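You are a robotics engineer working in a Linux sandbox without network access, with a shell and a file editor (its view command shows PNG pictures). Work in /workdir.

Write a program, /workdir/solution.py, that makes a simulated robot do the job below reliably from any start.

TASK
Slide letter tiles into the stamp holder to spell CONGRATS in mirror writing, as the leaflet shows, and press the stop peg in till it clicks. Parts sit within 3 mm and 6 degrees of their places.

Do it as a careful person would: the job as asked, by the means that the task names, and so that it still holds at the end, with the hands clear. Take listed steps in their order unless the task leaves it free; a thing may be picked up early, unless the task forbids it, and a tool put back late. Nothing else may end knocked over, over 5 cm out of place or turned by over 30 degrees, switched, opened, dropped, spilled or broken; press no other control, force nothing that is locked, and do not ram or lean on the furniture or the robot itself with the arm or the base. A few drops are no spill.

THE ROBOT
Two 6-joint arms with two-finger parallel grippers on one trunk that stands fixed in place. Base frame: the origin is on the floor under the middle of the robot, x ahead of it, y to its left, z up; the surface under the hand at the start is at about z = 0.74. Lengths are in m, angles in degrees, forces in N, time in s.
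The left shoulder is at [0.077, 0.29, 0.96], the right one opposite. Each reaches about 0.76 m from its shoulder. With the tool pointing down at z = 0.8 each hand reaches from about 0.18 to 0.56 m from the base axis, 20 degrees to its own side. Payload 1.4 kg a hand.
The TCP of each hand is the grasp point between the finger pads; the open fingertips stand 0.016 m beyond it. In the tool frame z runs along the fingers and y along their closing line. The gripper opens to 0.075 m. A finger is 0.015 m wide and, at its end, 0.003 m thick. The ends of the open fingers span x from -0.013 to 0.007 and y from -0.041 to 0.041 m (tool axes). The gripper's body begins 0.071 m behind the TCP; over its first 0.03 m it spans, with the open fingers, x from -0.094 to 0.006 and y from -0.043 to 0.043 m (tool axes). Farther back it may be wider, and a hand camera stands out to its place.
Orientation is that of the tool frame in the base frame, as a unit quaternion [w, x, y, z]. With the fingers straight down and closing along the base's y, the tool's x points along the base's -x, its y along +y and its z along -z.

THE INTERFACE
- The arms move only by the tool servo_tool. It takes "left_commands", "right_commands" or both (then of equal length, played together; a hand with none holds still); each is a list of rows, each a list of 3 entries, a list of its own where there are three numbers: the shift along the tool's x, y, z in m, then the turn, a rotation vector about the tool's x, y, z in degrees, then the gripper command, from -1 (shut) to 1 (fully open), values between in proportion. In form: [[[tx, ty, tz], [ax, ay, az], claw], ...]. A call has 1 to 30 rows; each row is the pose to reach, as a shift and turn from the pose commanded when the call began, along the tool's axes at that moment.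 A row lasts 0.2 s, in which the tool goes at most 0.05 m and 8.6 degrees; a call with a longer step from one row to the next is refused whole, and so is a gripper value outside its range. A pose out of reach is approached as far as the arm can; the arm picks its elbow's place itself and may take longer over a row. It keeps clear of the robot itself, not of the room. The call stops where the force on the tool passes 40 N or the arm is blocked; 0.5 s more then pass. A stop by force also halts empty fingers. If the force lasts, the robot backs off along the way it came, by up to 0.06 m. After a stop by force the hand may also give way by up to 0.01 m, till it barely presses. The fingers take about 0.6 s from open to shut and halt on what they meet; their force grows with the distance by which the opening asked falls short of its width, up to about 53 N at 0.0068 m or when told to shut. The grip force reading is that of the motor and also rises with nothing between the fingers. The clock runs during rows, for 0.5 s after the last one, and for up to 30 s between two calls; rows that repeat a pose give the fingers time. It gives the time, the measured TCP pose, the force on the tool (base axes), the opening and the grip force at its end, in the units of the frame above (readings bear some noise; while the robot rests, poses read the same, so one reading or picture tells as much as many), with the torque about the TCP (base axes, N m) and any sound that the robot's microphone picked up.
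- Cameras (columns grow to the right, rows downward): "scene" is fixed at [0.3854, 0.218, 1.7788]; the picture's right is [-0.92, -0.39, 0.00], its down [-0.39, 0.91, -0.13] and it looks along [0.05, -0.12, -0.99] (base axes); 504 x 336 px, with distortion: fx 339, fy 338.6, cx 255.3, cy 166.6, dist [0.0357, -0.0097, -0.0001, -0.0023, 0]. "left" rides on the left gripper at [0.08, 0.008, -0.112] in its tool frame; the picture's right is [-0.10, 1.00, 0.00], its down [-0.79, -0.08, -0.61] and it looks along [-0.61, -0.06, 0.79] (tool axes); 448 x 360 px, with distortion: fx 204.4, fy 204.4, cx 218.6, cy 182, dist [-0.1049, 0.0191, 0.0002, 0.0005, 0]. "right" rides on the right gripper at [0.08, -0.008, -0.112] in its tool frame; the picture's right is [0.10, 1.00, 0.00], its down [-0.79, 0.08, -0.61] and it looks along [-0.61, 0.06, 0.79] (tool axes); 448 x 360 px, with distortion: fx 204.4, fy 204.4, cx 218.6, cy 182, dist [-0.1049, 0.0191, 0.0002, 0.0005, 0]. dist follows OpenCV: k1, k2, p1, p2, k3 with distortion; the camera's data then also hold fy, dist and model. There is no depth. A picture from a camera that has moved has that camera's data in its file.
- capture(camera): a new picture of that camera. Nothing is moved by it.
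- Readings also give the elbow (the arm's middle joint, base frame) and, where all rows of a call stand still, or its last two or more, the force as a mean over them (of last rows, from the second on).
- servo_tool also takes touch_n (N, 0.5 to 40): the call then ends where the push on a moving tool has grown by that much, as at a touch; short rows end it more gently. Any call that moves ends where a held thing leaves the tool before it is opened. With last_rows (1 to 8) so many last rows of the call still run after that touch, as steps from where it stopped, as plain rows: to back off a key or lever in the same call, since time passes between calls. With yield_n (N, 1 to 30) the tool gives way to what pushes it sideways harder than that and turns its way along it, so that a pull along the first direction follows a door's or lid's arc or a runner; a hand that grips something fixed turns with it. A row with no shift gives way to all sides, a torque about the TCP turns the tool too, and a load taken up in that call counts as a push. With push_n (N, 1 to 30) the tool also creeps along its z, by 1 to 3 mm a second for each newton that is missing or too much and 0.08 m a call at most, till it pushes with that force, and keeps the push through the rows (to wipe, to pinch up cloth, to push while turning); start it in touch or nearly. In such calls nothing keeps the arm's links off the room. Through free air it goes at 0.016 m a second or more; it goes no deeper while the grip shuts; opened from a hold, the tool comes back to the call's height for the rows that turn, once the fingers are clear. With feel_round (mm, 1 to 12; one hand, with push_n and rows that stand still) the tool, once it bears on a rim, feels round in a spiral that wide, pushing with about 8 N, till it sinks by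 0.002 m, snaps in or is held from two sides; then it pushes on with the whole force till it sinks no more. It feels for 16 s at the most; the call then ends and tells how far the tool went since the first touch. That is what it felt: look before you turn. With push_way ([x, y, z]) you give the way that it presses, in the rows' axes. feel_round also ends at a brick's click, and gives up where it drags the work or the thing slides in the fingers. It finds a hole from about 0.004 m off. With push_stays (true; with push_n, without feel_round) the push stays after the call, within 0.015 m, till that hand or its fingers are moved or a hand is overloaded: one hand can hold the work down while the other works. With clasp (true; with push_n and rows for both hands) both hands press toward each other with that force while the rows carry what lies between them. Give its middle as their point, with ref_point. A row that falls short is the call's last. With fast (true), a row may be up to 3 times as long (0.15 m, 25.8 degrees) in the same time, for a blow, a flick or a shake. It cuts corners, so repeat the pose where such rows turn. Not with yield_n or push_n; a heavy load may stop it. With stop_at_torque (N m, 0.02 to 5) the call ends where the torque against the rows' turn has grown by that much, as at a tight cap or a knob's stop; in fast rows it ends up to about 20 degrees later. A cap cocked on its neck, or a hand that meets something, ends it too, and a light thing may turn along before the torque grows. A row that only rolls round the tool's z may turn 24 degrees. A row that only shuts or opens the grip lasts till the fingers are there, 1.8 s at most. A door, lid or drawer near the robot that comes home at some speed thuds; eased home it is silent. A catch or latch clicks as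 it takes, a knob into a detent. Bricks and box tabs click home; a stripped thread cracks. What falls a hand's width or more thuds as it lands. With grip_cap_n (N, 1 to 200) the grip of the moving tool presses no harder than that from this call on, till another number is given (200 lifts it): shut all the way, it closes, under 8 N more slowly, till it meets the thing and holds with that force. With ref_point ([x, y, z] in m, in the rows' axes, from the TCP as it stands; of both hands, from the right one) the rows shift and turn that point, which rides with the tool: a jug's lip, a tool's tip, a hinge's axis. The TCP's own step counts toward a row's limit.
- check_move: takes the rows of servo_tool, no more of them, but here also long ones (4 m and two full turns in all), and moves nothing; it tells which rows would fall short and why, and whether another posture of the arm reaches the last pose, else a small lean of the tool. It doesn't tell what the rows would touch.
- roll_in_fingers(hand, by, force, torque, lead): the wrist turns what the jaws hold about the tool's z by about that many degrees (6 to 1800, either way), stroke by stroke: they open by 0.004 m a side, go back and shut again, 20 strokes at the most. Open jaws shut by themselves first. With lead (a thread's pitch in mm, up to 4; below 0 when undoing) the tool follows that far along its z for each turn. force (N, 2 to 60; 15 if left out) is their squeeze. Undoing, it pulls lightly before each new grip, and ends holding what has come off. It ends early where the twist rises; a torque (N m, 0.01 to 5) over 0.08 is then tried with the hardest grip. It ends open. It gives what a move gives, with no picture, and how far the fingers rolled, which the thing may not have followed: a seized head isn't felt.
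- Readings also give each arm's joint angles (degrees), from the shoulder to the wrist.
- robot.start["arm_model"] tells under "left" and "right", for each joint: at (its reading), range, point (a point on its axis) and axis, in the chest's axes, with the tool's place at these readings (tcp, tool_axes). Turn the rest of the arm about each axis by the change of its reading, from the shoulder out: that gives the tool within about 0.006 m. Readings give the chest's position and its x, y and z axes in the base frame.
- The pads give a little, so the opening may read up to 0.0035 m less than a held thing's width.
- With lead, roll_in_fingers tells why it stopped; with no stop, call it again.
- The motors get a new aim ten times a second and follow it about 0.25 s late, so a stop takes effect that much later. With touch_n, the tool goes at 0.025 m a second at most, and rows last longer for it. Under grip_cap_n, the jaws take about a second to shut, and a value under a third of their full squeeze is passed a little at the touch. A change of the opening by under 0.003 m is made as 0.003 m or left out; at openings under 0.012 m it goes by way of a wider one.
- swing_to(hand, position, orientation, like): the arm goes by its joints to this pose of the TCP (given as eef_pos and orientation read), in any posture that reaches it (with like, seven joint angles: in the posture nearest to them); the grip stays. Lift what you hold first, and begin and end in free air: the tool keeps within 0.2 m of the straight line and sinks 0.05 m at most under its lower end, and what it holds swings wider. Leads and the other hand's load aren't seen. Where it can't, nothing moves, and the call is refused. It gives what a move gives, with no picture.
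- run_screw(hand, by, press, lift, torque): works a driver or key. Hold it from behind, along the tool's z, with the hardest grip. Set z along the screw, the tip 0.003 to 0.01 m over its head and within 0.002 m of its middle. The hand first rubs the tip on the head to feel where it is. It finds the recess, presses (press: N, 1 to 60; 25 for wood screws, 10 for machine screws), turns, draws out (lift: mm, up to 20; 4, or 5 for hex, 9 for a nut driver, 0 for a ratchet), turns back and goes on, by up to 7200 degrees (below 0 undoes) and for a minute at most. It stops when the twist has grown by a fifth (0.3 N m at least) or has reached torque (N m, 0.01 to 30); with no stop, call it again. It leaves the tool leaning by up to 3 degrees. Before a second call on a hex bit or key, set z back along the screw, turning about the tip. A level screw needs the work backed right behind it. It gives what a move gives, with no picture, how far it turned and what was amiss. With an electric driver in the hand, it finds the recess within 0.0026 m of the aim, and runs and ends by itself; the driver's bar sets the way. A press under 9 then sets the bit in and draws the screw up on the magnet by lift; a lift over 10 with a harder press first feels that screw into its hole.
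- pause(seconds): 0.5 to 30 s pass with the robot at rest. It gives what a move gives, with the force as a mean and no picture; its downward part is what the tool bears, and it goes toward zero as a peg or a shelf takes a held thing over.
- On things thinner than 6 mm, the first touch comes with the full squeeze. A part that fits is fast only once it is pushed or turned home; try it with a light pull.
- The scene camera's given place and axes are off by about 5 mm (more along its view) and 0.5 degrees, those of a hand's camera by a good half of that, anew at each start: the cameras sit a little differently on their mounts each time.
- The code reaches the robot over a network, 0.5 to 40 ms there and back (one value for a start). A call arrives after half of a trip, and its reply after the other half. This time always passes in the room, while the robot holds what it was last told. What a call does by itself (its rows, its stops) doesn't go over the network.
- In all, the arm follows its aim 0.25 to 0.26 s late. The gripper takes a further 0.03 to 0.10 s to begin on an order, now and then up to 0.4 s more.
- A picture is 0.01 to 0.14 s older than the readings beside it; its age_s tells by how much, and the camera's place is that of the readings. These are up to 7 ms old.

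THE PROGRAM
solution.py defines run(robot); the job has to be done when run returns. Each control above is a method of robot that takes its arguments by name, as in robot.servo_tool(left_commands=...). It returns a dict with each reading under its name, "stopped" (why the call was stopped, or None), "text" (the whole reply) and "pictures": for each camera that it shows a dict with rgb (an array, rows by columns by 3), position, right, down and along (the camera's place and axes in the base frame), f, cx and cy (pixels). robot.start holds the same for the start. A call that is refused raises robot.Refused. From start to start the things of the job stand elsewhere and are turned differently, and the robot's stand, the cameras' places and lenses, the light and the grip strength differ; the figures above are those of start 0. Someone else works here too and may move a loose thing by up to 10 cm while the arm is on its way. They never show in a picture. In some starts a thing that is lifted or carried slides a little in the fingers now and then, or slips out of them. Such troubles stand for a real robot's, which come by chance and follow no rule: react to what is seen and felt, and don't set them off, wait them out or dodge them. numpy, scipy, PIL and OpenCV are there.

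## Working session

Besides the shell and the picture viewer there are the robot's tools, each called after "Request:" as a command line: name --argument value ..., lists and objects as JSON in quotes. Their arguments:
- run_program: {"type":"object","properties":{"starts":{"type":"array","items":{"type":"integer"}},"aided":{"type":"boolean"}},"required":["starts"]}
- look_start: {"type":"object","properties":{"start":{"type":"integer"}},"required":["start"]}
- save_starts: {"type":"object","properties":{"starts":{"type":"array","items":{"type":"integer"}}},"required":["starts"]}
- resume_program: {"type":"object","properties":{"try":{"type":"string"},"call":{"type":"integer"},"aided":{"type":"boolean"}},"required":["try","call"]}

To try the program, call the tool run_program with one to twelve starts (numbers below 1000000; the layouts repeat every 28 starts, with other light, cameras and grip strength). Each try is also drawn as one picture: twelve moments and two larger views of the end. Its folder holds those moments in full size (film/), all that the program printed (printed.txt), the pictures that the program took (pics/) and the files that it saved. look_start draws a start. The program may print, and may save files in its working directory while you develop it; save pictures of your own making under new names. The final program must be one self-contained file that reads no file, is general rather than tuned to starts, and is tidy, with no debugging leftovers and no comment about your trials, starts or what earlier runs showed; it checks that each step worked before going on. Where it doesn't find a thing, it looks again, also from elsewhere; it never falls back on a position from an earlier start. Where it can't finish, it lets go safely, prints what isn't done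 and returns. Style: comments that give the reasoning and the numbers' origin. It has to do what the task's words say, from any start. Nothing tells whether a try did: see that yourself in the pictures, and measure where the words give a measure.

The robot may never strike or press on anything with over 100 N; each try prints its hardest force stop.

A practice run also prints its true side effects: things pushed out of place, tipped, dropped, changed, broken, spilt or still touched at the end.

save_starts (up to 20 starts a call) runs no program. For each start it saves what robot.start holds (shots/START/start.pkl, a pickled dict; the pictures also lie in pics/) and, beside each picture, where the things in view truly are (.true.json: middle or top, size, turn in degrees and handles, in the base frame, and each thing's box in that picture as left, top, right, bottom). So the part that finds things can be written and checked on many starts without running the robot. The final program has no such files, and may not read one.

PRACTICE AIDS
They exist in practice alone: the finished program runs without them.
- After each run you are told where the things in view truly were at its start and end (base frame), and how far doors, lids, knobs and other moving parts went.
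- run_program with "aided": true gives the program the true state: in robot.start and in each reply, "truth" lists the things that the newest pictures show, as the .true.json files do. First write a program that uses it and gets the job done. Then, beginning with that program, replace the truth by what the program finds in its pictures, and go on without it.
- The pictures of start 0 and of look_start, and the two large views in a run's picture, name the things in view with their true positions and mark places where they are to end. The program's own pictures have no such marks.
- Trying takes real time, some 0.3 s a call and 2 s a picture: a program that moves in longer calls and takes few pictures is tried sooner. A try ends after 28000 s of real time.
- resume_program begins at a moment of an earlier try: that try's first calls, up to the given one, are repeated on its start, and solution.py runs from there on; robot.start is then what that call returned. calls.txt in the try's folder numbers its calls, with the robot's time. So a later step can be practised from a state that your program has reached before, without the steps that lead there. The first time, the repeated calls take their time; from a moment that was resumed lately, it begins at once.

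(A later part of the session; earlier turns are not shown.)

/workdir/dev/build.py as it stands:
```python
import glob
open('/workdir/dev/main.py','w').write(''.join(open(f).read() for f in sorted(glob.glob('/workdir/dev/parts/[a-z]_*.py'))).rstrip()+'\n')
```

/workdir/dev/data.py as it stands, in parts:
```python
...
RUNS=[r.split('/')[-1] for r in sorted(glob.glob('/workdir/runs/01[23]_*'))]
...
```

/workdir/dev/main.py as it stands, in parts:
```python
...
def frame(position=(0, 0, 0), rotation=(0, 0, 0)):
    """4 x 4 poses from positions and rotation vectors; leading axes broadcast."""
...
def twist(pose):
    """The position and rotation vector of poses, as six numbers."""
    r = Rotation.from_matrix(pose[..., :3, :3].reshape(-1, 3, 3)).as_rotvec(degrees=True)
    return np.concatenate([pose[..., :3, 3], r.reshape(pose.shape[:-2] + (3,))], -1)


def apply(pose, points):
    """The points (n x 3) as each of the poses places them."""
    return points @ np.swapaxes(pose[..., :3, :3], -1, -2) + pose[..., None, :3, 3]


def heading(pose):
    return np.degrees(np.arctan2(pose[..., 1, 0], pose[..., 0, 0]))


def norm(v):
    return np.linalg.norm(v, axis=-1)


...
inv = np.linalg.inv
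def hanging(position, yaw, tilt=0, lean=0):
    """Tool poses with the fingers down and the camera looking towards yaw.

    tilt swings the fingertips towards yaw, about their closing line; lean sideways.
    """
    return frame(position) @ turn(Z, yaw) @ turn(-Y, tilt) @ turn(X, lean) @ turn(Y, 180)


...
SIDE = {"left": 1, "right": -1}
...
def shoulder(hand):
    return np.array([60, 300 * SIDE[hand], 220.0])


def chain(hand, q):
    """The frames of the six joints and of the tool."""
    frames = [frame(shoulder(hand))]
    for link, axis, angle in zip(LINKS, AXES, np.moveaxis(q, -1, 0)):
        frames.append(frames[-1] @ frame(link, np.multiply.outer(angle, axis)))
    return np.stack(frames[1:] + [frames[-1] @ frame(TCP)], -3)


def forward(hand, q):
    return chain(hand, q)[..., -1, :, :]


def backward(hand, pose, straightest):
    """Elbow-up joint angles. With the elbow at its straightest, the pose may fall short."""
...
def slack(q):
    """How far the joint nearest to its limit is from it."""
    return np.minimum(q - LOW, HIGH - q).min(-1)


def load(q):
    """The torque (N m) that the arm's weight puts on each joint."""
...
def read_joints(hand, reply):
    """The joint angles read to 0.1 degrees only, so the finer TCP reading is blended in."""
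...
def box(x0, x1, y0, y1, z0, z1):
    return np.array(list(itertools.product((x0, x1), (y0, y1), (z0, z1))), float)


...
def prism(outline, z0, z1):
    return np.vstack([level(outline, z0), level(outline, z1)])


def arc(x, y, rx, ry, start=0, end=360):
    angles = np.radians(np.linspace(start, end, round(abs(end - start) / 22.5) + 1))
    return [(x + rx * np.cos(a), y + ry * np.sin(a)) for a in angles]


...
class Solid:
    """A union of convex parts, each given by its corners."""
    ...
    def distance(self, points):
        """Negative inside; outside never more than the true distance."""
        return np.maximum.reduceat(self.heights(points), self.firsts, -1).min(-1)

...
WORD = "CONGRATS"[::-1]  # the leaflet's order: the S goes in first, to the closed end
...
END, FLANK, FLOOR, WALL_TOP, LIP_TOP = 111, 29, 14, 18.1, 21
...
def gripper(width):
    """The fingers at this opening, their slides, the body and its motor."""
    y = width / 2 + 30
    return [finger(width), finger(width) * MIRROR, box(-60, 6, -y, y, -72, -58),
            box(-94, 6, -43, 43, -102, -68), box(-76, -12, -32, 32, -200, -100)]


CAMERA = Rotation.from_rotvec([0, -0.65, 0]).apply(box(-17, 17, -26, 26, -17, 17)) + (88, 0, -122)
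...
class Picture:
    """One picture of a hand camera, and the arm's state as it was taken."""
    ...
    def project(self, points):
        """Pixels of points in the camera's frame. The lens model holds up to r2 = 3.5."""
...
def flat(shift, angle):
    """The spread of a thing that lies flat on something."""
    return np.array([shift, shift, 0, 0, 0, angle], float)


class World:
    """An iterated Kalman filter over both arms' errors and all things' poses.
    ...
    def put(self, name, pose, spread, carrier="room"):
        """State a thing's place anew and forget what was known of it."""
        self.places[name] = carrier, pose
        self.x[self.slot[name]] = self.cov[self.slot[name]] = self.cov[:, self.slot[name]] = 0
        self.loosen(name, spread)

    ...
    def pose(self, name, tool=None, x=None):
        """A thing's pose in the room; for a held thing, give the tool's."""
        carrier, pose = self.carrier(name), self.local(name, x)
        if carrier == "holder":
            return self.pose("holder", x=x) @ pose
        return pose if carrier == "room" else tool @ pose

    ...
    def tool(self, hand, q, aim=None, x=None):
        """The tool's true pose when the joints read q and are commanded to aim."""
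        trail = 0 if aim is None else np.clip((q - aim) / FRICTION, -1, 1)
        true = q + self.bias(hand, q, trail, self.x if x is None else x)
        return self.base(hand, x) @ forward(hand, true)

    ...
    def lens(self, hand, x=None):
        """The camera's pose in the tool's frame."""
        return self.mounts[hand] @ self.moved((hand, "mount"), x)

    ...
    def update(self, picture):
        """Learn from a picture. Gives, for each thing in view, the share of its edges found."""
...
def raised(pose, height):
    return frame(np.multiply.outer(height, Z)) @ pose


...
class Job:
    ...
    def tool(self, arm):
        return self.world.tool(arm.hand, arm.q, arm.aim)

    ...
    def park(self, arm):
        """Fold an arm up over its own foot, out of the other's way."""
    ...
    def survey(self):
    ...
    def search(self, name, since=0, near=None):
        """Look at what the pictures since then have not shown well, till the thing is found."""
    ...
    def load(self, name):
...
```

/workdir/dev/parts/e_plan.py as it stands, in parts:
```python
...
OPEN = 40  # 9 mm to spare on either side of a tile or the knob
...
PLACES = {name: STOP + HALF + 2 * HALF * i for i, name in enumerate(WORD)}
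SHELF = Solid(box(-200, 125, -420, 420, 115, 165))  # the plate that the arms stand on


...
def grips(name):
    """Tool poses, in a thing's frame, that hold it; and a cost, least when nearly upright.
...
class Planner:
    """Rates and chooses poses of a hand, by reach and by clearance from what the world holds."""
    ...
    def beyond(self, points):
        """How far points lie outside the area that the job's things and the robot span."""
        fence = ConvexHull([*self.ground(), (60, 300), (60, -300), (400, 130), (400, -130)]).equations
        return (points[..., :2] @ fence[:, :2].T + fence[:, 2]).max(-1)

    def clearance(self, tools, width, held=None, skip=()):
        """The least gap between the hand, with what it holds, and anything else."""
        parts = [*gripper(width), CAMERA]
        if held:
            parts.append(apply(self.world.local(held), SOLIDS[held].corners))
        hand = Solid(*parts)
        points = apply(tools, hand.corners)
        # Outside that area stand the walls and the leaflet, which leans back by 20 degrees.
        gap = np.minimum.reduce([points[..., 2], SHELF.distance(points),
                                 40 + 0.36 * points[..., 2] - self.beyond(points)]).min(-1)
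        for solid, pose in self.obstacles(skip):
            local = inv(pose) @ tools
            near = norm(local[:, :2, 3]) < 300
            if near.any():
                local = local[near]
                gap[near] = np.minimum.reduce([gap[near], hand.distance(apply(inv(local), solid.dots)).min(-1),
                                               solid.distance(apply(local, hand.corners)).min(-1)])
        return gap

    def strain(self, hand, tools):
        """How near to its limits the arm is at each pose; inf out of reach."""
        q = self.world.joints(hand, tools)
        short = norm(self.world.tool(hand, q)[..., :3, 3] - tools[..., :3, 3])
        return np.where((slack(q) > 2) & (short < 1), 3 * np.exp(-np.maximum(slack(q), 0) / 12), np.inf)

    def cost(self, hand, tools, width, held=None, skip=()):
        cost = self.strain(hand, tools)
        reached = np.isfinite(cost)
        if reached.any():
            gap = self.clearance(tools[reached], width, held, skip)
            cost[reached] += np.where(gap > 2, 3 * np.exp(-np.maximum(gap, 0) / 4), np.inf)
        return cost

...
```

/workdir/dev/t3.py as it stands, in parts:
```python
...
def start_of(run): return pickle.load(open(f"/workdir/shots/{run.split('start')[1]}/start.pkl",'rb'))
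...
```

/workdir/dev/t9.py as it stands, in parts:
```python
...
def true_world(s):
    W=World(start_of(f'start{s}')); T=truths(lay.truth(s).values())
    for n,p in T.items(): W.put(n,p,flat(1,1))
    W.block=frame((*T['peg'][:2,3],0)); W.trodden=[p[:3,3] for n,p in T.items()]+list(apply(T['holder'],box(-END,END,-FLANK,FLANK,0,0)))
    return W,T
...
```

View /workdir/dev/m.png

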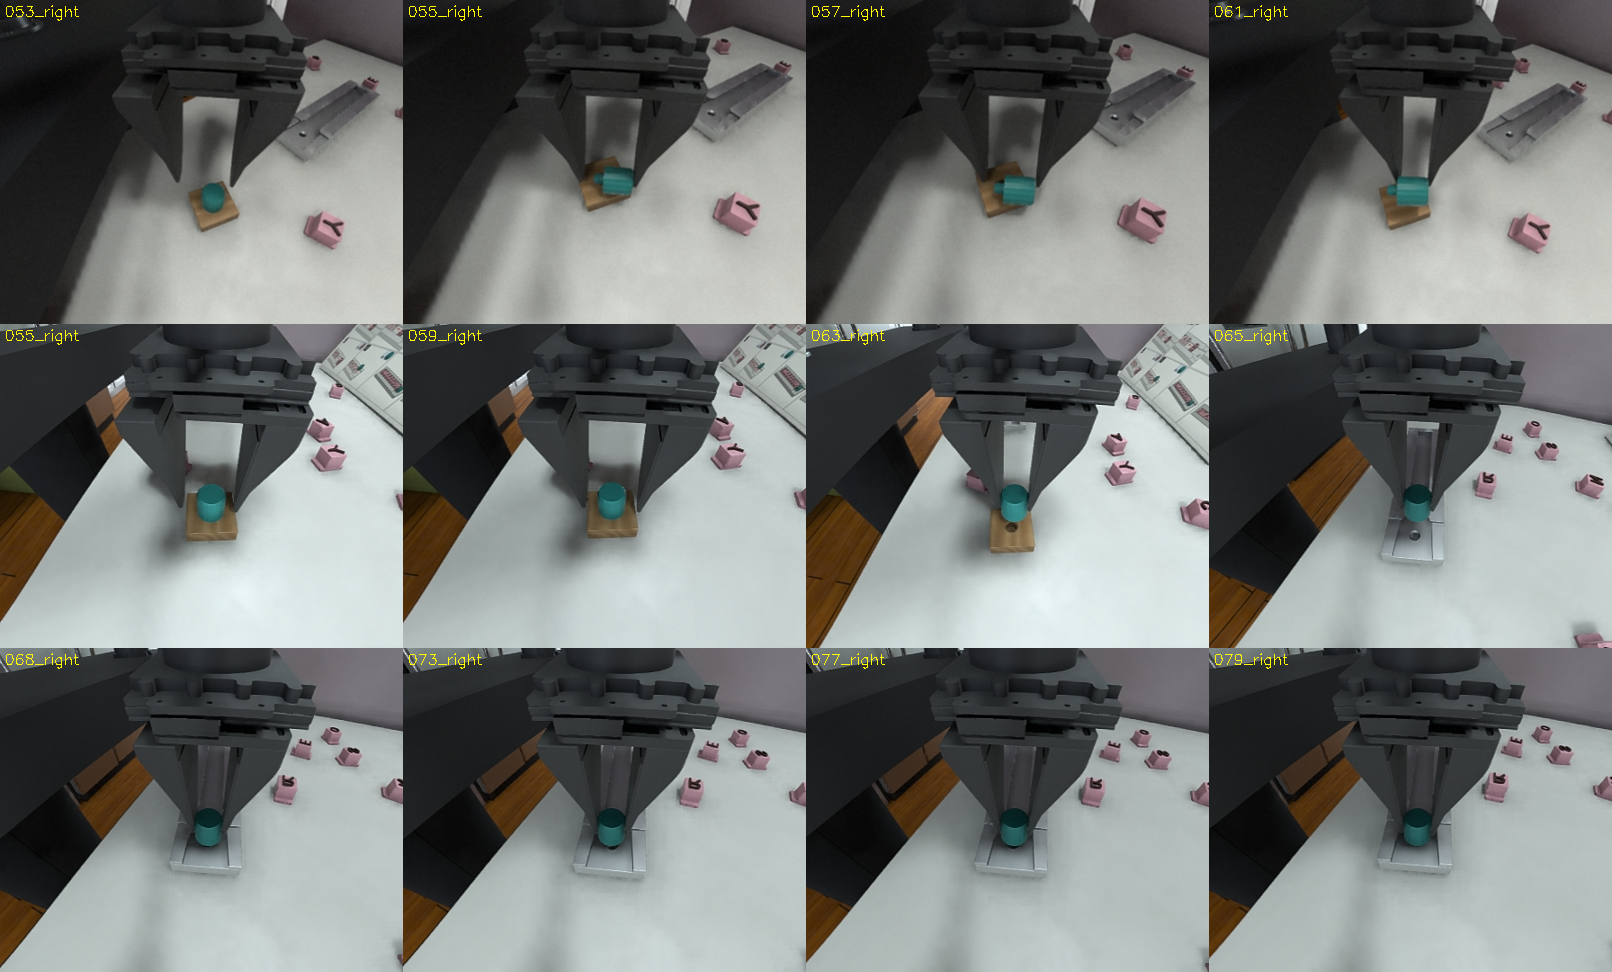

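```bash
cd /workdir; cat > dev/lg.py <<'EOF'
from data import *
np.set_printoptions(precision=1)
def getlog(run): return pickle.load(open(glob.glob(f'/workdir/runs/{run}*/log.pkl')[0],'rb'))['log']
def world_of(e):
    W=World.__new__(World); W.__dict__.update(e['before']); W.cov=W.cov.astype(float); return W
def pic_of(e): return Picture(e['data'],e['hand'],e['q'],e['aim'],e['width'])
EOF
python - <<'EOF'
import sys; sys.path.insert(0,'dev')
from lg import *
L=getlog('015_start9')
for e in L:
    if e['n'] in (40,42,44) :
        c=e['kw']['right_commands']; print(e['n'],len(c)); 
        if e['n']!=40: print(np.array([r[0]+r[1] for r in c])*[1e3,1e3,1e3,1,1,1])
        print(e['reply']['right_eef_pos'],e['reply']['right_joint angles'])
    if e['kind']=='snap' and e['n']>40: W=world_of(e); print(e['n'],e['q'],twist(W.tool(e['hand'],e['q'],e['aim']))[:3],W.pose('peg')[:3,3],e['T']['peg'])
L=getlog('015_start12')
for e in L:
    if e['n'] in (40,42): print(e['reply']['right_eef_pos'],e['reply']['right_joint angles'],e['reply']['text'][-300:]); q=read_joints('right',e['reply']); T=forward('right',q); print(T); print(apply(T,CAMERA)); print(apply(T,gripper(40)[3])); print(chain('right',q)[:,:3,3])
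EOF
ls runs/015_start9/film; cat runs/015_start9/calls.txt | tail -12 | cut -c1-150
```

```text
40 18
[0.2534, -0.1892, 0.8131] [38.9, 11.2, 0.0, 134.2, 37.1, 90.8, -48.6]
41 [ 38.9  11.2 134.2  37.1   0.8 -48.6] [ 254.7 -181.6   72.9] [ 260.2 -184.7    6. ] (array([ 258., -185.,   21.]), 116.0, 0, 6.0)
42 5
[[ 4.1  5.1 15.2 -0.8  1.3 -0.1]
 [ 4.   3.7 23.7 -0.6  1.2 -0.3]
 [ 3.9  2.3 32.2 -0.4  1.2 -0.4]
 [ 3.8  1.  40.8 -0.2  1.1 -0.6]
 [ 3.8  1.  40.8 -0.2  1.1 -0.6]]
[0.258, -0.194, 0.7797] [38.5, 17.3, 0.0, 137.1, 27.8, 92.4, -49.7]
43 [ 38.5  17.3 137.1  27.8   2.4 -49.7] [ 258.2 -188.8   39.6] [ 260.1 -184.5    6. ] (array([ 260., -191.,   25.]), 90.0, 90, 10.0)
44 2
[[-5.  -0.1  1.1 -0.3 -1.6  0.1]
 [-5.  -0.1  1.1 -0.3 -1.6  0.1]]
[0.2592, -0.1886, 0.7777] [38.4, 17.3, 0.0, 137.1, 26.7, 90.9, -50.0]
45 [ 38.4  17.3 137.1  26.7   0.9 -50. ] [ 259.1 -183.6   38.1] [ 260.1 -184.5    6. ] (array([ 261., -195.,   25.]), 90.0, 90, 12.0)
00_0s.png
01_8s.png
02_22s.png
03_28s.png
04_34s.png
05_40s.png
06_57s.png
07_63s.png
08_69s.png
09_75s.png
10_92s.png
11_92s.png
37 72.4 s capture
38 74.9 s servo_tool
39 74.9 s capture
40 86.4 s servo_tool
41 86.4 s capture
42 88.0 s servo_tool
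43 88.0 s capture
44 89.1 s servo_tool
45 89.1 s capture
46 91.1 s servo_tool
47 92.4 s servo_tool
48 92.4 s captureTraceback (most recent call last):
  File "<stdin>", line 9, in <module>
  File "/workdir/dev/main.py", line 520, in pose
    return pose if carrier == "room" else tool @ pose
                                          ~~~~~^~~~~~
ValueError: matmul: Input operand 0 does not have enough dimensions (has 0, gufunc core with signature (n?,k),(k,m?)->(n?,m?) requires 1)
```

```bash
cd /workdir; python - <<'EOF'
import sys; sys.path.insert(0,'dev')
from lg import *
from t3 import start_of
L=getlog('015_start12')
for e in L:
    if e['n'] in (42,): print(e['reply']['right_eef_pos'],e['reply']['right_joint angles']); q=read_joints('right',e['reply']); T=forward('right',q); print(T); print(apply(T,CAMERA).mean(0)); print(apply(T,gripper(40)[3])); print(chain('right',q)[:,:3,3])
ims=[]
for run in RUNS:
    log=survey(run); W=World(start_of(run))
    for e in log: W.update(e['P'])
    for h in SIDE:
        P=[e['P'] for e in log if e['hand']==h]; mx=np.percentile([p.light for p in P],75,axis=0)
        tip=np.array([[6,0,16.]]); px=P[0].project(apply(inv(W.lens(h)),tip))[0]; px0=P[0].project(apply(inv(W.mounts[h]),tip))[0]
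        x0,y0=int(px[0])-22,int(px[1])-16; win=mx[y0:y0+50,x0:x0+45]
        dark=win<(np.percentile(win,10)+np.percentile(win,90))/2; r=np.flatnonzero(dark.any(1))[0]; m=np.array([x0+np.argwhere(dark[r:r+5])[:,1].mean(),y0+r-.5])
        print(run,h,(m-px),(m-px0),np.sqrt(W.cov.diagonal()[W.slot[h,'mount']]),np.percentile(win,[10,90]))
        im=cv2.resize(cv2.cvtColor(np.clip(win,0,255).astype(np.uint8),8),None,fx=5,fy=5,interpolation=cv2.INTER_CUBIC)
        for part in gripper(0)[:2]:
            pts=(P[0].project(apply(inv(W.lens(h)),part))-(x0,y0)+.5)*5
            cv2.polylines(im,[cv2.convexHull(pts.astype(np.int32))],True,(0,0,255))
        ims.append(im)
cv2.imwrite('dev/m.png',np.vstack([np.hstack(ims[i:i+5]) for i in (0,5)]))
EOF
```

```text
[0.2175, -0.196, 0.8093] [53.9, 24.0, 0.0, 129.0, 47.6, 105.0, -32.7]
[[  -0.    -1.     0.   217.5]
 [  -0.9    0.    -0.4 -196. ]
 [   0.4   -0.    -0.9   69.3]
 [   0.     0.     0.     1. ]]
[ 215.3 -223.4  217.2]
[[ 260.9  -67.8  121.9]
 [ 261.2  -82.3   91.2]
 [ 174.9  -67.1  120.7]
 [ 175.2  -81.6   90. ]
 [ 259.6 -158.2  164.6]
 [ 259.8 -172.7  133.9]
 [ 173.6 -157.5  163.5]
 [ 173.9 -172.   132.7]]
[[  60.  -300.   220. ]
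 [  71.8 -283.8  220. ]
 [ 135.  -197.1  461.2]
 [ 232.   -64.1  270.1]
 [ 216.7  -85.1  200.8]
 [ 216.7  -85.1  200.8]
 [ 217.5 -196.    69.3]]
012_start1 left [ 1.  -0.6] [-3.7 -4.3] [1.  1.  1.5 0.1 0.3 0.3] [ 30.1 166.9]
012_start1 right [-0.2 -0.8] [0.6 1.5] [1.  0.9 1.2 0.1 0.3 0.3] [ 41.6 185.4]
012_start4 left [ 0.5 -0.9] [ 0.5 -0.3] [1.  1.  1.6 0.2 0.3 0.3] [ 37.3 188.5]
012_start4 right [-0.6  0.9] [-1.3 -0.4] [0.9 1.  1.4 0.1 0.3 0.3] [ 35.7 172.3]
012_start7 left [0.9 0.1] [ 4.  -3.3] [1.  0.8 1.3 0.2 0.3 0.3] [ 34.7 163.9]
012_start7 right [-0.4 -0.1] [-2.4 -3.9] [1.  0.8 1.3 0.1 0.3 0.3] [ 53.6 188.3]
012_start8 left [1.  0.7] [ 0.4 -4.2] [1.1 1.  1.6 0.2 0.3 0.3] [ 44.1 211.5]
012_start8 right [-0.8 -0.8] [ 0.4 -1.2] [1.  1.  1.3 0.1 0.3 0.3] [ 46.3 181.4]
013_start10 left [0.7 0.1] [-1.4  2.5] [1.  1.1 1.7 0.2 0.3 0.3] [ 35.6 193. ]
013_start10 right [-0.7 -0.9] [-0.8  4.5] [1.  1.  1.4 0.2 0.3 0.3] [ 44.2 205. ]
013_start13 left [ 0.4 -1.6] [-3.9  2.5] [1.  1.1 1.7 0.2 0.3 0.3] [ 30.3 172.6]
013_start13 right [-0.5 -1.2] [-1.5 -0. ] [1.  1.  1.4 0.1 0.3 0.3] [ 40.  168.8]
013_start16 left [ 0.9 -0.6] [-2.6 -1.5] [1.  1.1 1.6 0.2 0.3 0.3] [ 34.7 162.1]
013_start16 right [0.2 0.9] [-0.4  1.3] [0.9 1.  1.5 0.1 0.3 0.3] [ 31.7 138.6]
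013_start18 left [0.5 0.4] [-3.1 -2.8] [1.1 1.1 1.6 0.2 0.3 0.3] [ 38.6 181. ]
013_start18 right [-0.1 -0.6] [ 3.5 -5.2] [0.9 1.  1.5 0.1 0.3 0.3] [ 40.8 169.9]
013_start20 left [ 0.6 -0.2] [1.5 1.2] [1.  1.1 1.6 0.2 0.3 0.3] [ 34.4 194.6]
013_start20 right [ 0.2 -0.1] [1.1 1.6] [0.9 1.  1.5 0.2 0.3 0.3] [ 42.1 213.4]
013_start22 left [0.8 0. ] [-5. -0.] [1.  0.9 1.3 0.1 0.3 0.3] [ 35.8 202.8]
013_start22 right [0.3 0.2] [ 1.2 -4.5] [0.9 0.9 1.3 0.1 0.3 0.3] [ 36.8 208.1]
```

View /workdir/dev/m.png

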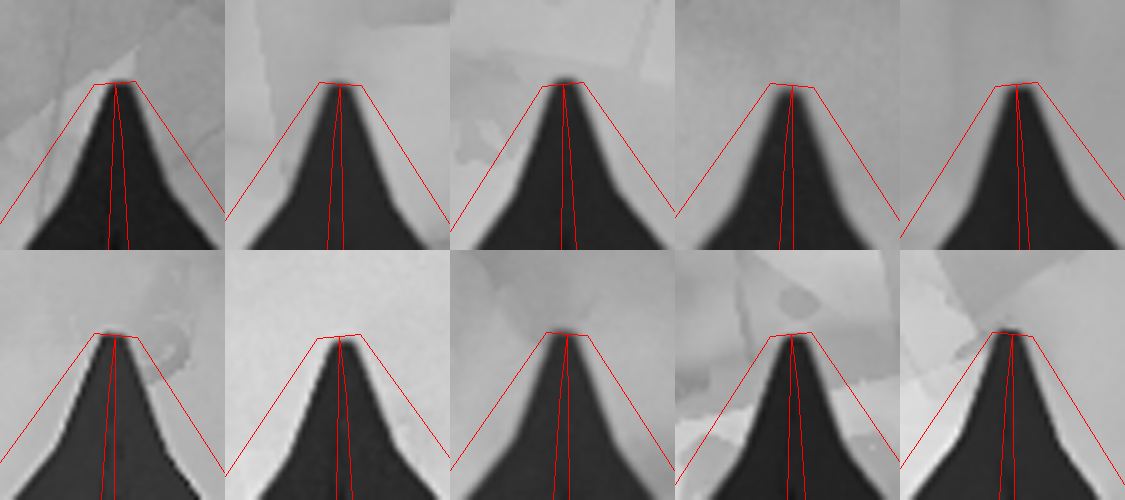

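```bash
cd /workdir; cat dev/main.py > solution.py; cat >> solution.py <<'EOF'

import pickle,re
def run(robot):
    J=Job(robot); out=[]
    for h in SIDE: J.park(J.arms[h])
    arm=J.arms['right']
    for y in (-380,-300,-200,-100,0,100):
      for z in (22,70):
        for yaw,tilt in ((0,0),(90,0),(-90,0),(45,0),(90,-25),(0,-25),(0,20),(140,0),(140,20)):
            xs=np.arange(330,100,-10.)
            P=hanging(np.c_[xs,0*xs+y,0*xs+z],yaw,tilt); q=backward('right',P,21)
            ok=(slack(q)>0)&(norm(forward('right',q)[:,:3,3]-P[:,:3,3])<1)
            if not ok[0]: continue
            n=np.argmin(ok) if not ok.all() else len(ok); P=P[:n]; q=q[:n]
            pre=forward('right',np.linspace(arm.aim,backward('right',raised(P[0],100),21),6)[1:])
            st=twist(inv(forward('right',arm.aim))@np.concatenate([pre,P]))
            r=robot.check_move(right_commands=[[(s[:3]/1000).tolist(),s[3:].tolist(),0.] for s in st])
            out.append(dict(y=y,z=z,yaw=yaw,tilt=tilt,P=P,r={k:v for k,v in r.items() if k!='pictures'}))
    pickle.dump(out,open('log.pkl','wb'))
EOF
```

```text
(no output)
```

Request:
run_program --starts '[12]' --aided true

```text
start 12: the program ran to its end; ended at 3 s after 88 calls; force stops 0; side effects: none; picture: runs/016_start12/film.png
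truly, at the start (base frame, m): stamp holder middle [0.328, 0.013, 0.751], turned -148.0 degrees; letter s tile middle [0.572, -0.009, 0.752], turned -150.0 degrees; letter t tile middle [0.37, -0.079, 0.752], turned 179.0 degrees; letter a tile middle [0.206, -0.076, 0.752], turned 8.0 degrees; letter r tile middle [0.469, -0.235, 0.752], turned 68.0 degrees; letter g tile middle [0.49, -0.084, 0.752], turned 104.0 degrees; letter n tile middle [0.44, -0.141, 0.752], turned -129.0 degrees; letter o tile middle [0.524, -0.202, 0.752], turned 51.0 degrees; letter c tile middle [0.447, 0.176, 0.752], turned 38.0 degrees; teal stop peg middle [0.188, -0.203, 0.761], turned 169.0 degrees; letter y tile middle [0.332, -0.24, 0.752], turned -119.0 degrees; peg block middle [0.188, -0.203, 0.747], turned -101.0 degrees; letter e tile middle [0.516, 0.042, 0.752], turned -144.0 degrees; stamp leaflet middle [0.637, -0.297, 0.873], turned -132.0 degrees
truly, at the end (base frame, m): stamp holder middle [0.328, 0.013, 0.751], turned -148.0 degrees; letter s tile middle [0.572, -0.009, 0.752], turned -150.0 degrees; letter t tile middle [0.37, -0.079, 0.752], turned 179.0 degrees; letter a tile middle [0.206, -0.076, 0.752], turned 8.0 degrees; letter r tile middle [0.469, -0.235, 0.752], turned 68.0 degrees; letter g tile middle [0.49, -0.084, 0.752], turned 104.0 degrees; letter n tile middle [0.44, -0.141, 0.752], turned -129.0 degrees; letter o tile middle [0.524, -0.202, 0.752], turned 51.0 degrees; letter c tile middle [0.447, 0.176, 0.752], turned 38.0 degrees; teal stop peg middle [0.188, -0.203, 0.761], turned 169.0 degrees; letter y tile middle [0.332, -0.24, 0.752], turned -119.0 degrees; peg block middle [0.188, -0.203, 0.747], turned -101.0 degrees
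```

```bash
cd /workdir; python - <<'EOF'
import sys,re; sys.path.insert(0,'dev')
from lg import *
O=pickle.load(open(glob.glob('runs/016*/log.pkl')[0],'rb'))
print([o['r'] for o in O if 'short' in o['r']['text']][3]); print([o['r'] for o in O if 'short' not in o['r']['text']][0])
for o in O:
    t=o['r']['text']; m=re.search(r'rows? (\d+)',t) if 'short' in t else None
    k=int(m.group(1))-6 if m else None
    if m and k>=0:
        T=o['P'][k]; pts=apply(T,np.vstack([*gripper(37)[2:]])); cam=apply(T,CAMERA)
        print(o['y'],o['z'],o['yaw'],o['tilt'],'x',T[0,3],'body',pts[pts[:,0].argmin()],'cam',cam[cam[:,0].argmin()],re.findall(r'would [a-z \']+',t)[-1][6:30])
    elif m: print(o['y'],o['z'],o['yaw'],o['tilt'],'early')
EOF
```

```text
{'stopped': None, 'text': "right hand would fall short: row 18, 19, 20, 21, 22 (row 18: the arm would meet the robot's body; short by 0.004 m and 0.0 degrees; no clear posture reaches the last pose from here)", 'right hand would fall short': "row 18, 19, 20, 21, 22 (row 18: the arm would meet the robot's body; short by 0.004 m and 0.0 degrees; no clear posture reaches the last pose from here)", 'truth': [{'name': 'stamp holder', 'centre': [0.328, 0.013, 0.751], 'size': [0.222, 0.058, 0.022], 'yaw': -148.0, 'tilt': 0, 'foot_top_z': [0.74, 0.762]}, {'name': 'letter s tile', 'centre': [0.572, -0.009, 0.752], 'size': [0.022, 0.032, 0.024], 'yaw': -150.0, 'tilt': 0, 'foot_top_z': [0.74, 0.763]}, {'name': 'letter t tile', 'centre': [0.37, -0.079, 0.752], 'size': [0.022, 0.032, 0.024], 'yaw': 179.0, 'tilt': 0, 'foot_top_z': [0.74, 0.763]}, {'name': 'letter a tile', 'centre': [0.206, -0.076, 0.752], 'size': [0.022, 0.032, 0.024], 'yaw': 8.0, 'tilt': 0, 'foot_top_z': [0.74, 0.763]}, {'name': 'letter r tile', 'centre': [0.469, -0.235, 0.752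], 'size': [0.022, 0.032, 0.024], 'yaw': 68.0, 'tilt': 0, 'foot_top_z': [0.74, 0.763]}, {'name': 'letter g tile', 'centre': [0.49, -0.084, 0.752], 'size': [0.022, 0.032, 0.024], 'yaw': 104.0, 'tilt': 0, 'foot_top_z': [0.74, 0.763]}, {'name': 'letter n tile', 'centre': [0.44, -0.141, 0.752], 'size': [0.022, 0.032, 0.024], 'yaw': -129.0, 'tilt': 0, 'foot_top_z': [0.74, 0.763]}, {'name': 'letter o tile', 'centre': [0.524, -0.202, 0.752], 'size': [0.022, 0.032, 0.024], 'yaw': 51.0, 'tilt': 0, 'foot_top_z': [0.74, 0.763]}, {'name': 'letter c tile', 'centre': [0.447, 0.176, 0.752], 'size': [0.022, 0.032, 0.024], 'yaw': 38.0, 'tilt': 0, 'foot_top_z': [0.74, 0.763]}, {'name': 'teal stop peg', 'centre': [0.188, -0.203, 0.761], 'size': [0.022, 0.022, 0.03], 'yaw': 169.0, 'tilt': 0, 'foot_top_z': [0.746, 0.776]}, {'name': 'letter y tile', 'centre': [0.332, -0.24, 0.752], 'size': [0.022, 0.032, 0.024], 'yaw': -119.0, 'tilt': 0, 'foot_top_z': [0.74, 0.763]}, {'name': 'peg block', 'centre': [0.188, -0.203, 0.747], 'size': [0.04, 0.04, 0.014], 'yaw': -101.0, 'tilt': 0, 'foot_top_z': [0.74, 0.754]}]}Traceback (most recent call last):
  File "<stdin>", line 4, in <module>
IndexError: list index out of range
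```

```bash
cd /workdir; cat > dev/pb.py <<'EOF'
import sys,re; sys.path.insert(0,'dev')
from lg import *
O=pickle.load(open(glob.glob('runs/016*/log.pkl')[0],'rb'))
for o in O:
    t=o['r']['text']; m=re.search(r'rows? (\d+)',t) if 'short' in t else None
    k=int(m.group(1))-6 if m else None
    if m and k>=0:
        T=o['P'][k]; pts=apply(T,np.vstack([*gripper(37)[2:]])); cam=apply(T,CAMERA); w=chain('right',backward('right',T,21))[3:5,:3,3]
        print(o['y'],o['z'],o['yaw'],o['tilt'],'x',T[0,3],'body',pts[pts[:,0].argmin()].round(),'cam',cam[cam[:,0].argmin()].round(),'w',*w.round(),re.findall(r'\(row \d+: ([^;]+)',t)[0][-12:])
    elif m: print(o['y'],o['z'],o['yaw'],o['tilt'],'early',t[:150])
EOF
python dev/pb.py | cut -c1-150
```

```text
-380 22 0 0 x 180.0 body [ 174. -428.   94.] cam [  68. -406.  147.] w [ 224. -380.  262.] [ 224. -380.  188.] robot's body
-380 22 90 0 x 220.0 body [ 172. -320.   94.] cam [ 194. -465.  168.] w [ 220. -336.  262.] [ 220. -336.  188.] robot's body
-380 22 -90 0 x 220.0 body [ 172. -440.   94.] cam [ 194. -295.  168.] w [ 220. -424.  262.] [ 220. -424.  188.] robot's body
-380 22 45 0 x 210.0 body [ 171. -350.   94.] cam [ 113. -441.  147.] w [ 241. -349.  262.] [ 241. -349.  188.] robot's body
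-380 22 90 -25 x 220.0 body [ 172. -355.   90.] cam [ 194. -395.  190.] w [ 226. -269.  228.] [ 220. -270.  154.] robot's body
-380 22 0 -25 x 150.0 body [ 169. -428.   77.] cam [ 102. -406.  183.] w [ 287. -391.  222.] [ 260. -380.  154.] robot's body
-380 22 0 20 x 290.0 body [ 233. -412.  214.] cam [ 142. -406.  101.] w [ 252. -372.  263.] [ 274. -380.  193.] robot's body
-380 70 0 0 x 160.0 body [ 154. -428.  142.] cam [  48. -406.  195.] w [ 204. -380.  310.] [ 204. -380.  236.] robot's body
-380 70 90 0 x 220.0 body [ 172. -320.  142.] cam [ 194. -465.  216.] w [ 220. -336.  310.] [ 220. -336.  236.] robot's body
-380 70 -90 0 x 220.0 body [ 172. -440.  142.] cam [ 194. -295.  216.] w [ 220. -424.  310.] [ 220. -424.  236.] robot's body
-380 70 45 0 x 200.0 body [ 161. -350.  142.] cam [ 103. -441.  195.] w [ 231. -349.  310.] [ 231. -349.  236.] robot's body
-380 70 90 -25 x 220.0 body [ 172. -355.  138.] cam [ 194. -395.  238.] w [ 226. -269.  276.] [ 220. -270.  202.] robot's body
-380 70 0 -25 x 170.0 body [ 189. -428.  125.] cam [ 122. -406.  231.] w [ 308. -390.  270.] [ 280. -380.  202.] robot's body
-380 70 0 20 x 210.0 body [ 153. -412.  262.] cam [  62. -406.  149.] w [ 175. -369.  312.] [ 194. -380.  241.] robot's body
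-300 22 0 0 x 200.0 body [ 194. -348.   94.] cam [  88. -326.  147.] w [ 244. -300.  262.] [ 244. -300.  188.] robot's body
-300 22 90 0 x 220.0 body [ 172. -240.   94.] cam [ 194. -385.  168.] w [ 220. -256.  262.] [ 220. -256.  188.] robot's body
-300 22 -90 0 x 220.0 body [ 172. -360.   94.] cam [ 194. -215.  168.] w [ 220. -344.  262.] [ 220. -344.  188.] robot's body
-300 22 45 0 x 210.0 body [ 171. -270.   94.] cam [ 113. -361.  147.] w [ 241. -269.  262.] [ 241. -269.  188.] robot's body
-300 22 90 -25 x 220.0 body [ 172. -275.   90.] cam [ 194. -315.  190.] w [ 236. -179.  226.] [ 220. -190.  154.] robot's body
-300 22 0 -25 x 150.0 body [ 169. -348.   77.] cam [ 102. -326.  183.] w [ 291. -300.  221.] [ 260. -300.  154.] robot's body
-300 22 0 20 x 290.0 body [ 233. -332.  214.] cam [ 142. -326.  101.] w [ 249. -300.  263.] [ 274. -300.  193.] robot's body
-300 70 0 0 x 220.0 body [ 214. -348.  142.] cam [ 108. -326.  195.] w [ 264. -300.  310.] [ 264. -300.  236.] robot's body
-300 70 90 0 x 220.0 body [ 172. -240.  142.] cam [ 194. -385.  216.] w [ 220. -256.  310.] [ 220. -256.  236.] robot's body
-300 70 -90 0 x 220.0 body [ 172. -360.  142.] cam [ 194. -215.  216.] w [ 220. -344.  310.] [ 220. -344.  236.] robot's body
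-300 70 45 0 x 200.0 body [ 161. -270.  142.] cam [ 103. -361.  195.] w [ 231. -269.  310.] [ 231. -269.  236.] robot's body
-300 70 90 -25 x 220.0 body [ 172. -275.  138.] cam [ 194. -315.  238.] w [ 236. -179.  274.] [ 220. -190.  202.] robot's body
-300 70 0 -25 x 170.0 body [ 189. -348.  125.] cam [ 122. -326.  231.] w [ 311. -300.  269.] [ 280. -300.  202.] robot's body
-300 70 0 20 x 230.0 body [ 173. -332.  262.] cam [  82. -326.  149.] w [ 189. -300.  311.] [ 214. -300.  241.] robot's body
-200 22 0 0 x 180.0 body [ 174. -248.   94.] cam [  68. -226.  147.] w [ 224. -200.  262.] [ 224. -200.  188.] robot's body
-200 22 90 0 x 220.0 body [ 172. -140.   94.] cam [ 194. -285.  168.] w [ 220. -156.  262.] [ 220. -156.  188.] robot's body
-200 22 -90 0 x 220.0 body [ 172. -260.   94.] cam [ 194. -115.  168.] w [ 220. -244.  262.] [ 220. -244.  188.] robot's body
-200 22 45 0 x 210.0 body [ 171. -170.   94.] cam [ 113. -261.  147.] w [ 241. -169.  262.] [ 241. -169.  188.] robot's body
-200 22 90 -25 x 220.0 body [ 172. -175.   90.] cam [ 194. -215.  190.] w [236. -69. 224.] [220. -90. 154.] robot's body
-200 22 0 -25 x 150.0 body [ 169. -248.   77.] cam [ 102. -226.  183.] w [ 286. -187.  222.] [ 260. -200.  154.] robot's body
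-200 22 0 20 x 290.0 body [ 233. -232.  214.] cam [ 142. -226.  101.] w [ 253. -210.  264.] [ 274. -200.  193.] robot's body
-200 22 140 0 x 270.0 body [ 170. -173.  124.] cam [ 302. -261.  141.] w [ 236. -172.  262.] [ 236. -172.  188.] robot's body
-200 70 0 0 x 160.0 body [ 154. -248.  142.] cam [  48. -226.  195.] w [ 204. -200.  310.] [ 204. -200.  236.] robot's body
-200 70 90 0 x 220.0 body [ 172. -140.  142.] cam [ 194. -285.  216.] w [ 220. -156.  310.] [ 220. -156.  236.] robot's body
-200 70 -90 0 x 220.0 body [ 172. -260.  142.] cam [ 194. -115.  216.] w [ 220. -244.  310.] [ 220. -244.  236.] robot's body
-200 70 45 0 x 200.0 body [ 161. -170.  142.] cam [ 103. -261.  195.] w [ 231. -169.  310.] [ 231. -169.  236.] robot's body
-200 70 90 -25 x 220.0 body [ 172. -175.  138.] cam [ 194. -215.  238.] w [236. -69. 272.] [220. -90. 202.] robot's body
-200 70 0 -25 x 170.0 body [ 189. -248.  125.] cam [ 122. -226.  231.] w [ 306. -188.  270.] [ 280. -200.  202.] robot's body
-200 70 0 20 x 210.0 body [ 153. -232.  262.] cam [  62. -226.  149.] w [ 178. -212.  312.] [ 194. -200.  241.] robot's body
-200 70 140 0 x 250.0 body [ 150. -173.  172.] cam [ 282. -261.  189.] w [ 216. -172.  310.] [ 216. -172.  236.] robot's body
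-100 22 0 0 x 160.0 body [ 154. -148.   94.] cam [  48. -126.  147.] w [ 204. -100.  262.] [ 204. -100.  188.] robot's body
-100 22 90 0 x 220.0 body [172. -40.  94.] cam [ 194. -185.  168.] w [220. -56. 262.] [220. -56. 188.] robot's body
-100 22 45 0 x 210.0 body [171. -70.  94.] cam [ 113. -161.  147.] w [241. -69. 262.] [241. -69. 188.] robot's body
-100 22 90 -25 x 220.0 body [172. -75.  90.] cam [ 194. -115.  190.] w [233.  35. 222.] [220.  10. 154.] robot's body
-100 22 0 -25 x 150.0 body [ 169. -148.   77.] cam [ 102. -126.  183.] w [277. -84. 224.] [ 260. -100.  154.] robot's body
-100 22 0 20 x 290.0 body [ 233. -132.  214.] cam [ 142. -126.  101.] w [ 261. -113.  265.] [ 274. -100.  193.] robot's body
-100 22 140 0 x 270.0 body [170. -73. 124.] cam [ 302. -161.  141.] w [236. -72. 262.] [236. -72. 188.] robot's body
-100 22 140 20 x 250.0 body [173. -91. 118.] cam [ 311. -185.  112.] w [ 264. -108.  267.] [ 262. -110.  193.] robot's body
-100 70 0 0 x 160.0 body [ 154. -148.  142.] cam [  48. -126.  195.] w [ 204. -100.  310.] [ 204. -100.  236.] robot's body
-100 70 90 0 x 220.0 body [172. -40. 142.] cam [ 194. -185.  216.] w [220. -56. 310.] [220. -56. 236.] robot's body
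-100 70 45 0 x 200.0 body [161. -70. 142.] cam [ 103. -161.  195.] w [231. -69. 310.] [231. -69. 236.] robot's body
-100 70 90 -25 x 220.0 body [172. -75. 138.] cam [ 194. -115.  238.] w [233.  35. 270.] [220.  10. 202.] robot's body
-100 70 0 -25 early right hand would fall short: row 5, 22, 23, 24, 25, 26, 27, 28 (row 5: joint 4 at its end (1 is at the shoulder); short by 0.05 m 
-100 70 0 20 x 180.0 body [ 123. -132.  262.] cam [  32. -126.  149.] w [ 159. -111.  314.] [ 164. -100.  241.] robot's body
-100 70 140 0 x 250.0 body [150. -73. 172.] cam [ 282. -161.  189.] w [216. -72. 310.] [216. -72. 236.] robot's body
-100 70 140 20 x 220.0 body [143. -91. 166.] cam [ 281. -185.  160.] w [ 233. -109.  315.] [ 232. -110.  241.] robot's body
0 22 0 0 x 160.0 body [154. -48.  94.] cam [ 48. -26. 147.] w [204.   0. 262.] [204.   0. 188.] robot's body
0 22 90 0 x 220.0 body [172.  60.  94.] cam [194. -85. 168.] w [220.  44. 262.] [220.  44. 188.] robot's body
0 22 45 0 x 210.0 body [171.  30.  94.] cam [113. -61. 147.] w [241.  31. 262.] [241.  31. 188.] robot's body
0 22 90 -25 early right hand would fall short: row 3, 4, 5, 17, 18, 19, 20, 21, 22, 23, 24, 25, 26, 27, 28 (row 3: joint 4 at its end (1 is at the sho
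0 22 0 -25 early right hand would fall short: row 4, 5, 24, 25, 26, 27, 28 (row 4: joint 4 at its end (1 is at the shoulder); short by 0.036 m and 4.0
0 22 0 20 x 300.0 body [243. -32. 214.] cam [152. -26. 101.] w [275. -13. 266.] [284.   0. 193.] robot's body
0 22 140 0 x 270.0 body [170.  27. 124.] cam [302. -61. 141.] w [236.  28. 262.] [236.  28. 188.] robot's body
0 22 140 20 x 250.0 body [173.   9. 118.] cam [311. -85. 112.] w [261. -12. 267.] [262. -10. 193.] robot's body
0 70 0 0 x 160.0 body [154. -48. 142.] cam [ 48. -26. 195.] w [204.  -0. 310.] [204.  -0. 236.] robot's body
0 70 90 0 x 220.0 body [172.  60. 142.] cam [194. -85. 216.] w [220.  44. 310.] [220.  44. 236.] robot's body
0 70 45 0 x 200.0 body [161.  30. 142.] cam [103. -61. 195.] w [231.  31. 310.] [231.  31. 236.] robot's body
0 70 0 20 x 180.0 body [123. -32. 262.] cam [ 32. -26. 149.] w [162.  -8. 315.] [164.   0. 241.] robot's body
0 70 140 0 x 250.0 body [150.  27. 172.] cam [282. -61. 189.] w [216.  28. 310.] [216.  28. 236.] robot's body
0 70 140 20 x 220.0 body [143.   9. 166.] cam [281. -85. 160.] w [230. -14. 315.] [232. -10. 241.] robot's body
100 22 0 0 x 160.0 body [154.  52.  94.] cam [ 48.  74. 147.] w [204. 100. 262.] [204. 100. 188.] robot's body
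100 22 90 0 x 220.0 body [172. 160.  94.] cam [194.  15. 168.] w [220. 144. 262.] [220. 144. 188.] robot's body
100 22 45 0 x 200.0 body [161. 130.  94.] cam [103.  39. 147.] w [231. 131. 262.] [231. 131. 188.] robot's body
100 22 0 20 x 300.0 body [243.  68. 214.] cam [152.  74. 101.] w [278.  89. 266.] [284. 100. 193.] robot's body
100 22 140 0 x 270.0 body [170. 127. 124.] cam [302.  39. 141.] w [236. 128. 262.] [236. 128. 188.] robot's body
100 22 140 20 x 250.0 body [173. 109. 118.] cam [311.  15. 112.] w [259.  85. 267.] [262.  90. 193.] robot's body
100 70 0 0 early right hand would fall short: row 4, 5, 23, 24, 25, 26, 27, 28 (row 4: joint 4 at its end (1 is at the shoulder); short by 0.011 m and
100 70 90 0 early right hand would fall short: row 4, 5, 17, 18, 19, 20, 21, 22, 23, 24, 25, 26, 27, 28 (row 4: joint 4 at its end (1 is at the should
100 70 45 0 early right hand would fall short: row 4, 5, 19, 20, 21, 22, 23, 24, 25, 26, 27, 28 (row 4: joint 4 at its end (1 is at the shoulder); sho
100 70 0 20 x 180.0 body [123.  68. 262.] cam [ 32.  74. 149.] w [163.  93. 315.] [164. 100. 241.] robot's body
100 70 140 0 x 250.0 body [150. 127. 172.] cam [282.  39. 189.] w [216. 128. 310.] [216. 128. 236.] robot's body
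100 70 140 20 x 220.0 body [143. 109. 166.] cam [281.  15. 160.] w [229.  83. 315.] [232.  90. 241.] robot's body
```

```bash
cd /workdir; python - <<'EOF'
p='dev/parts/e_plan.py'; s=open(p).read()
s=s.replace('''SHELF = Solid(box(-200, 125, -420, 420, 115, 165))  # the plate that the arms stand on
''','''# The plate that the arms stand on, their feet, and the box round a hand that the robot
# keeps clear of these; all as check_move shows them.
TRUNK = Solid(box(-200, 160, -480, 480, 100, 142), *(prism(arc(60, y, 60, 60), 100, 300) for y in (-300, 300)))
GUARD = np.vstack([box(-94, 6, -72, 72, z, z + 20) for z in (-140, -90)] + [CAMERA])
''')
s=s.replace('''        gap = np.minimum.reduce([points[..., 2], SHELF.distance(points),
                                 40 + 0.36 * points[..., 2] - self.beyond(points)]).min(-1)
''','''        gap = np.minimum(points[..., 2], 40 + 0.36 * points[..., 2] - self.beyond(points)).min(-1)
        gap = np.minimum(gap, TRUNK.distance(apply(tools, GUARD)).min(-1))
''')
open(p,'w').write(s)
EOF
cat > dev/t10.py <<'EOF'
from t9 import *
for s in range(28):
    W,T=true_world(s); P=Planner(W)
    for i,n in enumerate([*WORD,'peg']):
        G,c=grips(n); pk=min((P.cost(h,T[n]@G,OPEN,skip=[n])+c).min() for h in SIDE)
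        if pk>4.5:
            h=min(SIDE,key=lambda h:norm((T[n][:3,3]-shoulder(h))[:2])); v=T[n][:3,3]-shoulder(h); ang=(heading(T[n])-np.degrees(np.arctan2(v[1],v[0]))+45)%90-45
            st=P.strain(h,T[n]@G); ok=np.isfinite(st)
            print(s,n,'%.1f'%pk,T[n][:2,3],h,'dist %.0f ang %.0f'%(norm(v[:2]),ang),'reached',ok.sum(),P.clearance((T[n]@G)[ok],OPEN,skip=[n]).round()[:10] if ok.any() else '')
        if n!='peg': P.vacated.append(T[n][:3,3]); W.put(n,frame((PLACES[n],0,FLOOR)),flat(1,1),'holder')
EOF
python dev/t10.py
```

```text
6 S inf [692. 139.] left dist 652 ang -26 reached 2 [-13. -19.]
11 S inf [715.  59.] left dist 698 ang -29 reached 0 
15 O inf [676.  87.] left dist 652 ang -41 reached 1 [-34.]
16 S inf [739. 113.] left dist 704 ang 44 reached 0 
18 G inf [ 178. -203.] right dist 153 ang 30 reached 19 [-11. -11. -11.  -5.  -9.   1. -12.   1. -13.  -5.]
20 S inf [700.  48.] left dist 688 ang -26 reached 0 
21 R inf [728. 132.] left dist 689 ang 32 reached 0 
21 C inf [664. 156.] left dist 621 ang -32 reached 4 [-48. -55. -62. -68.]
```

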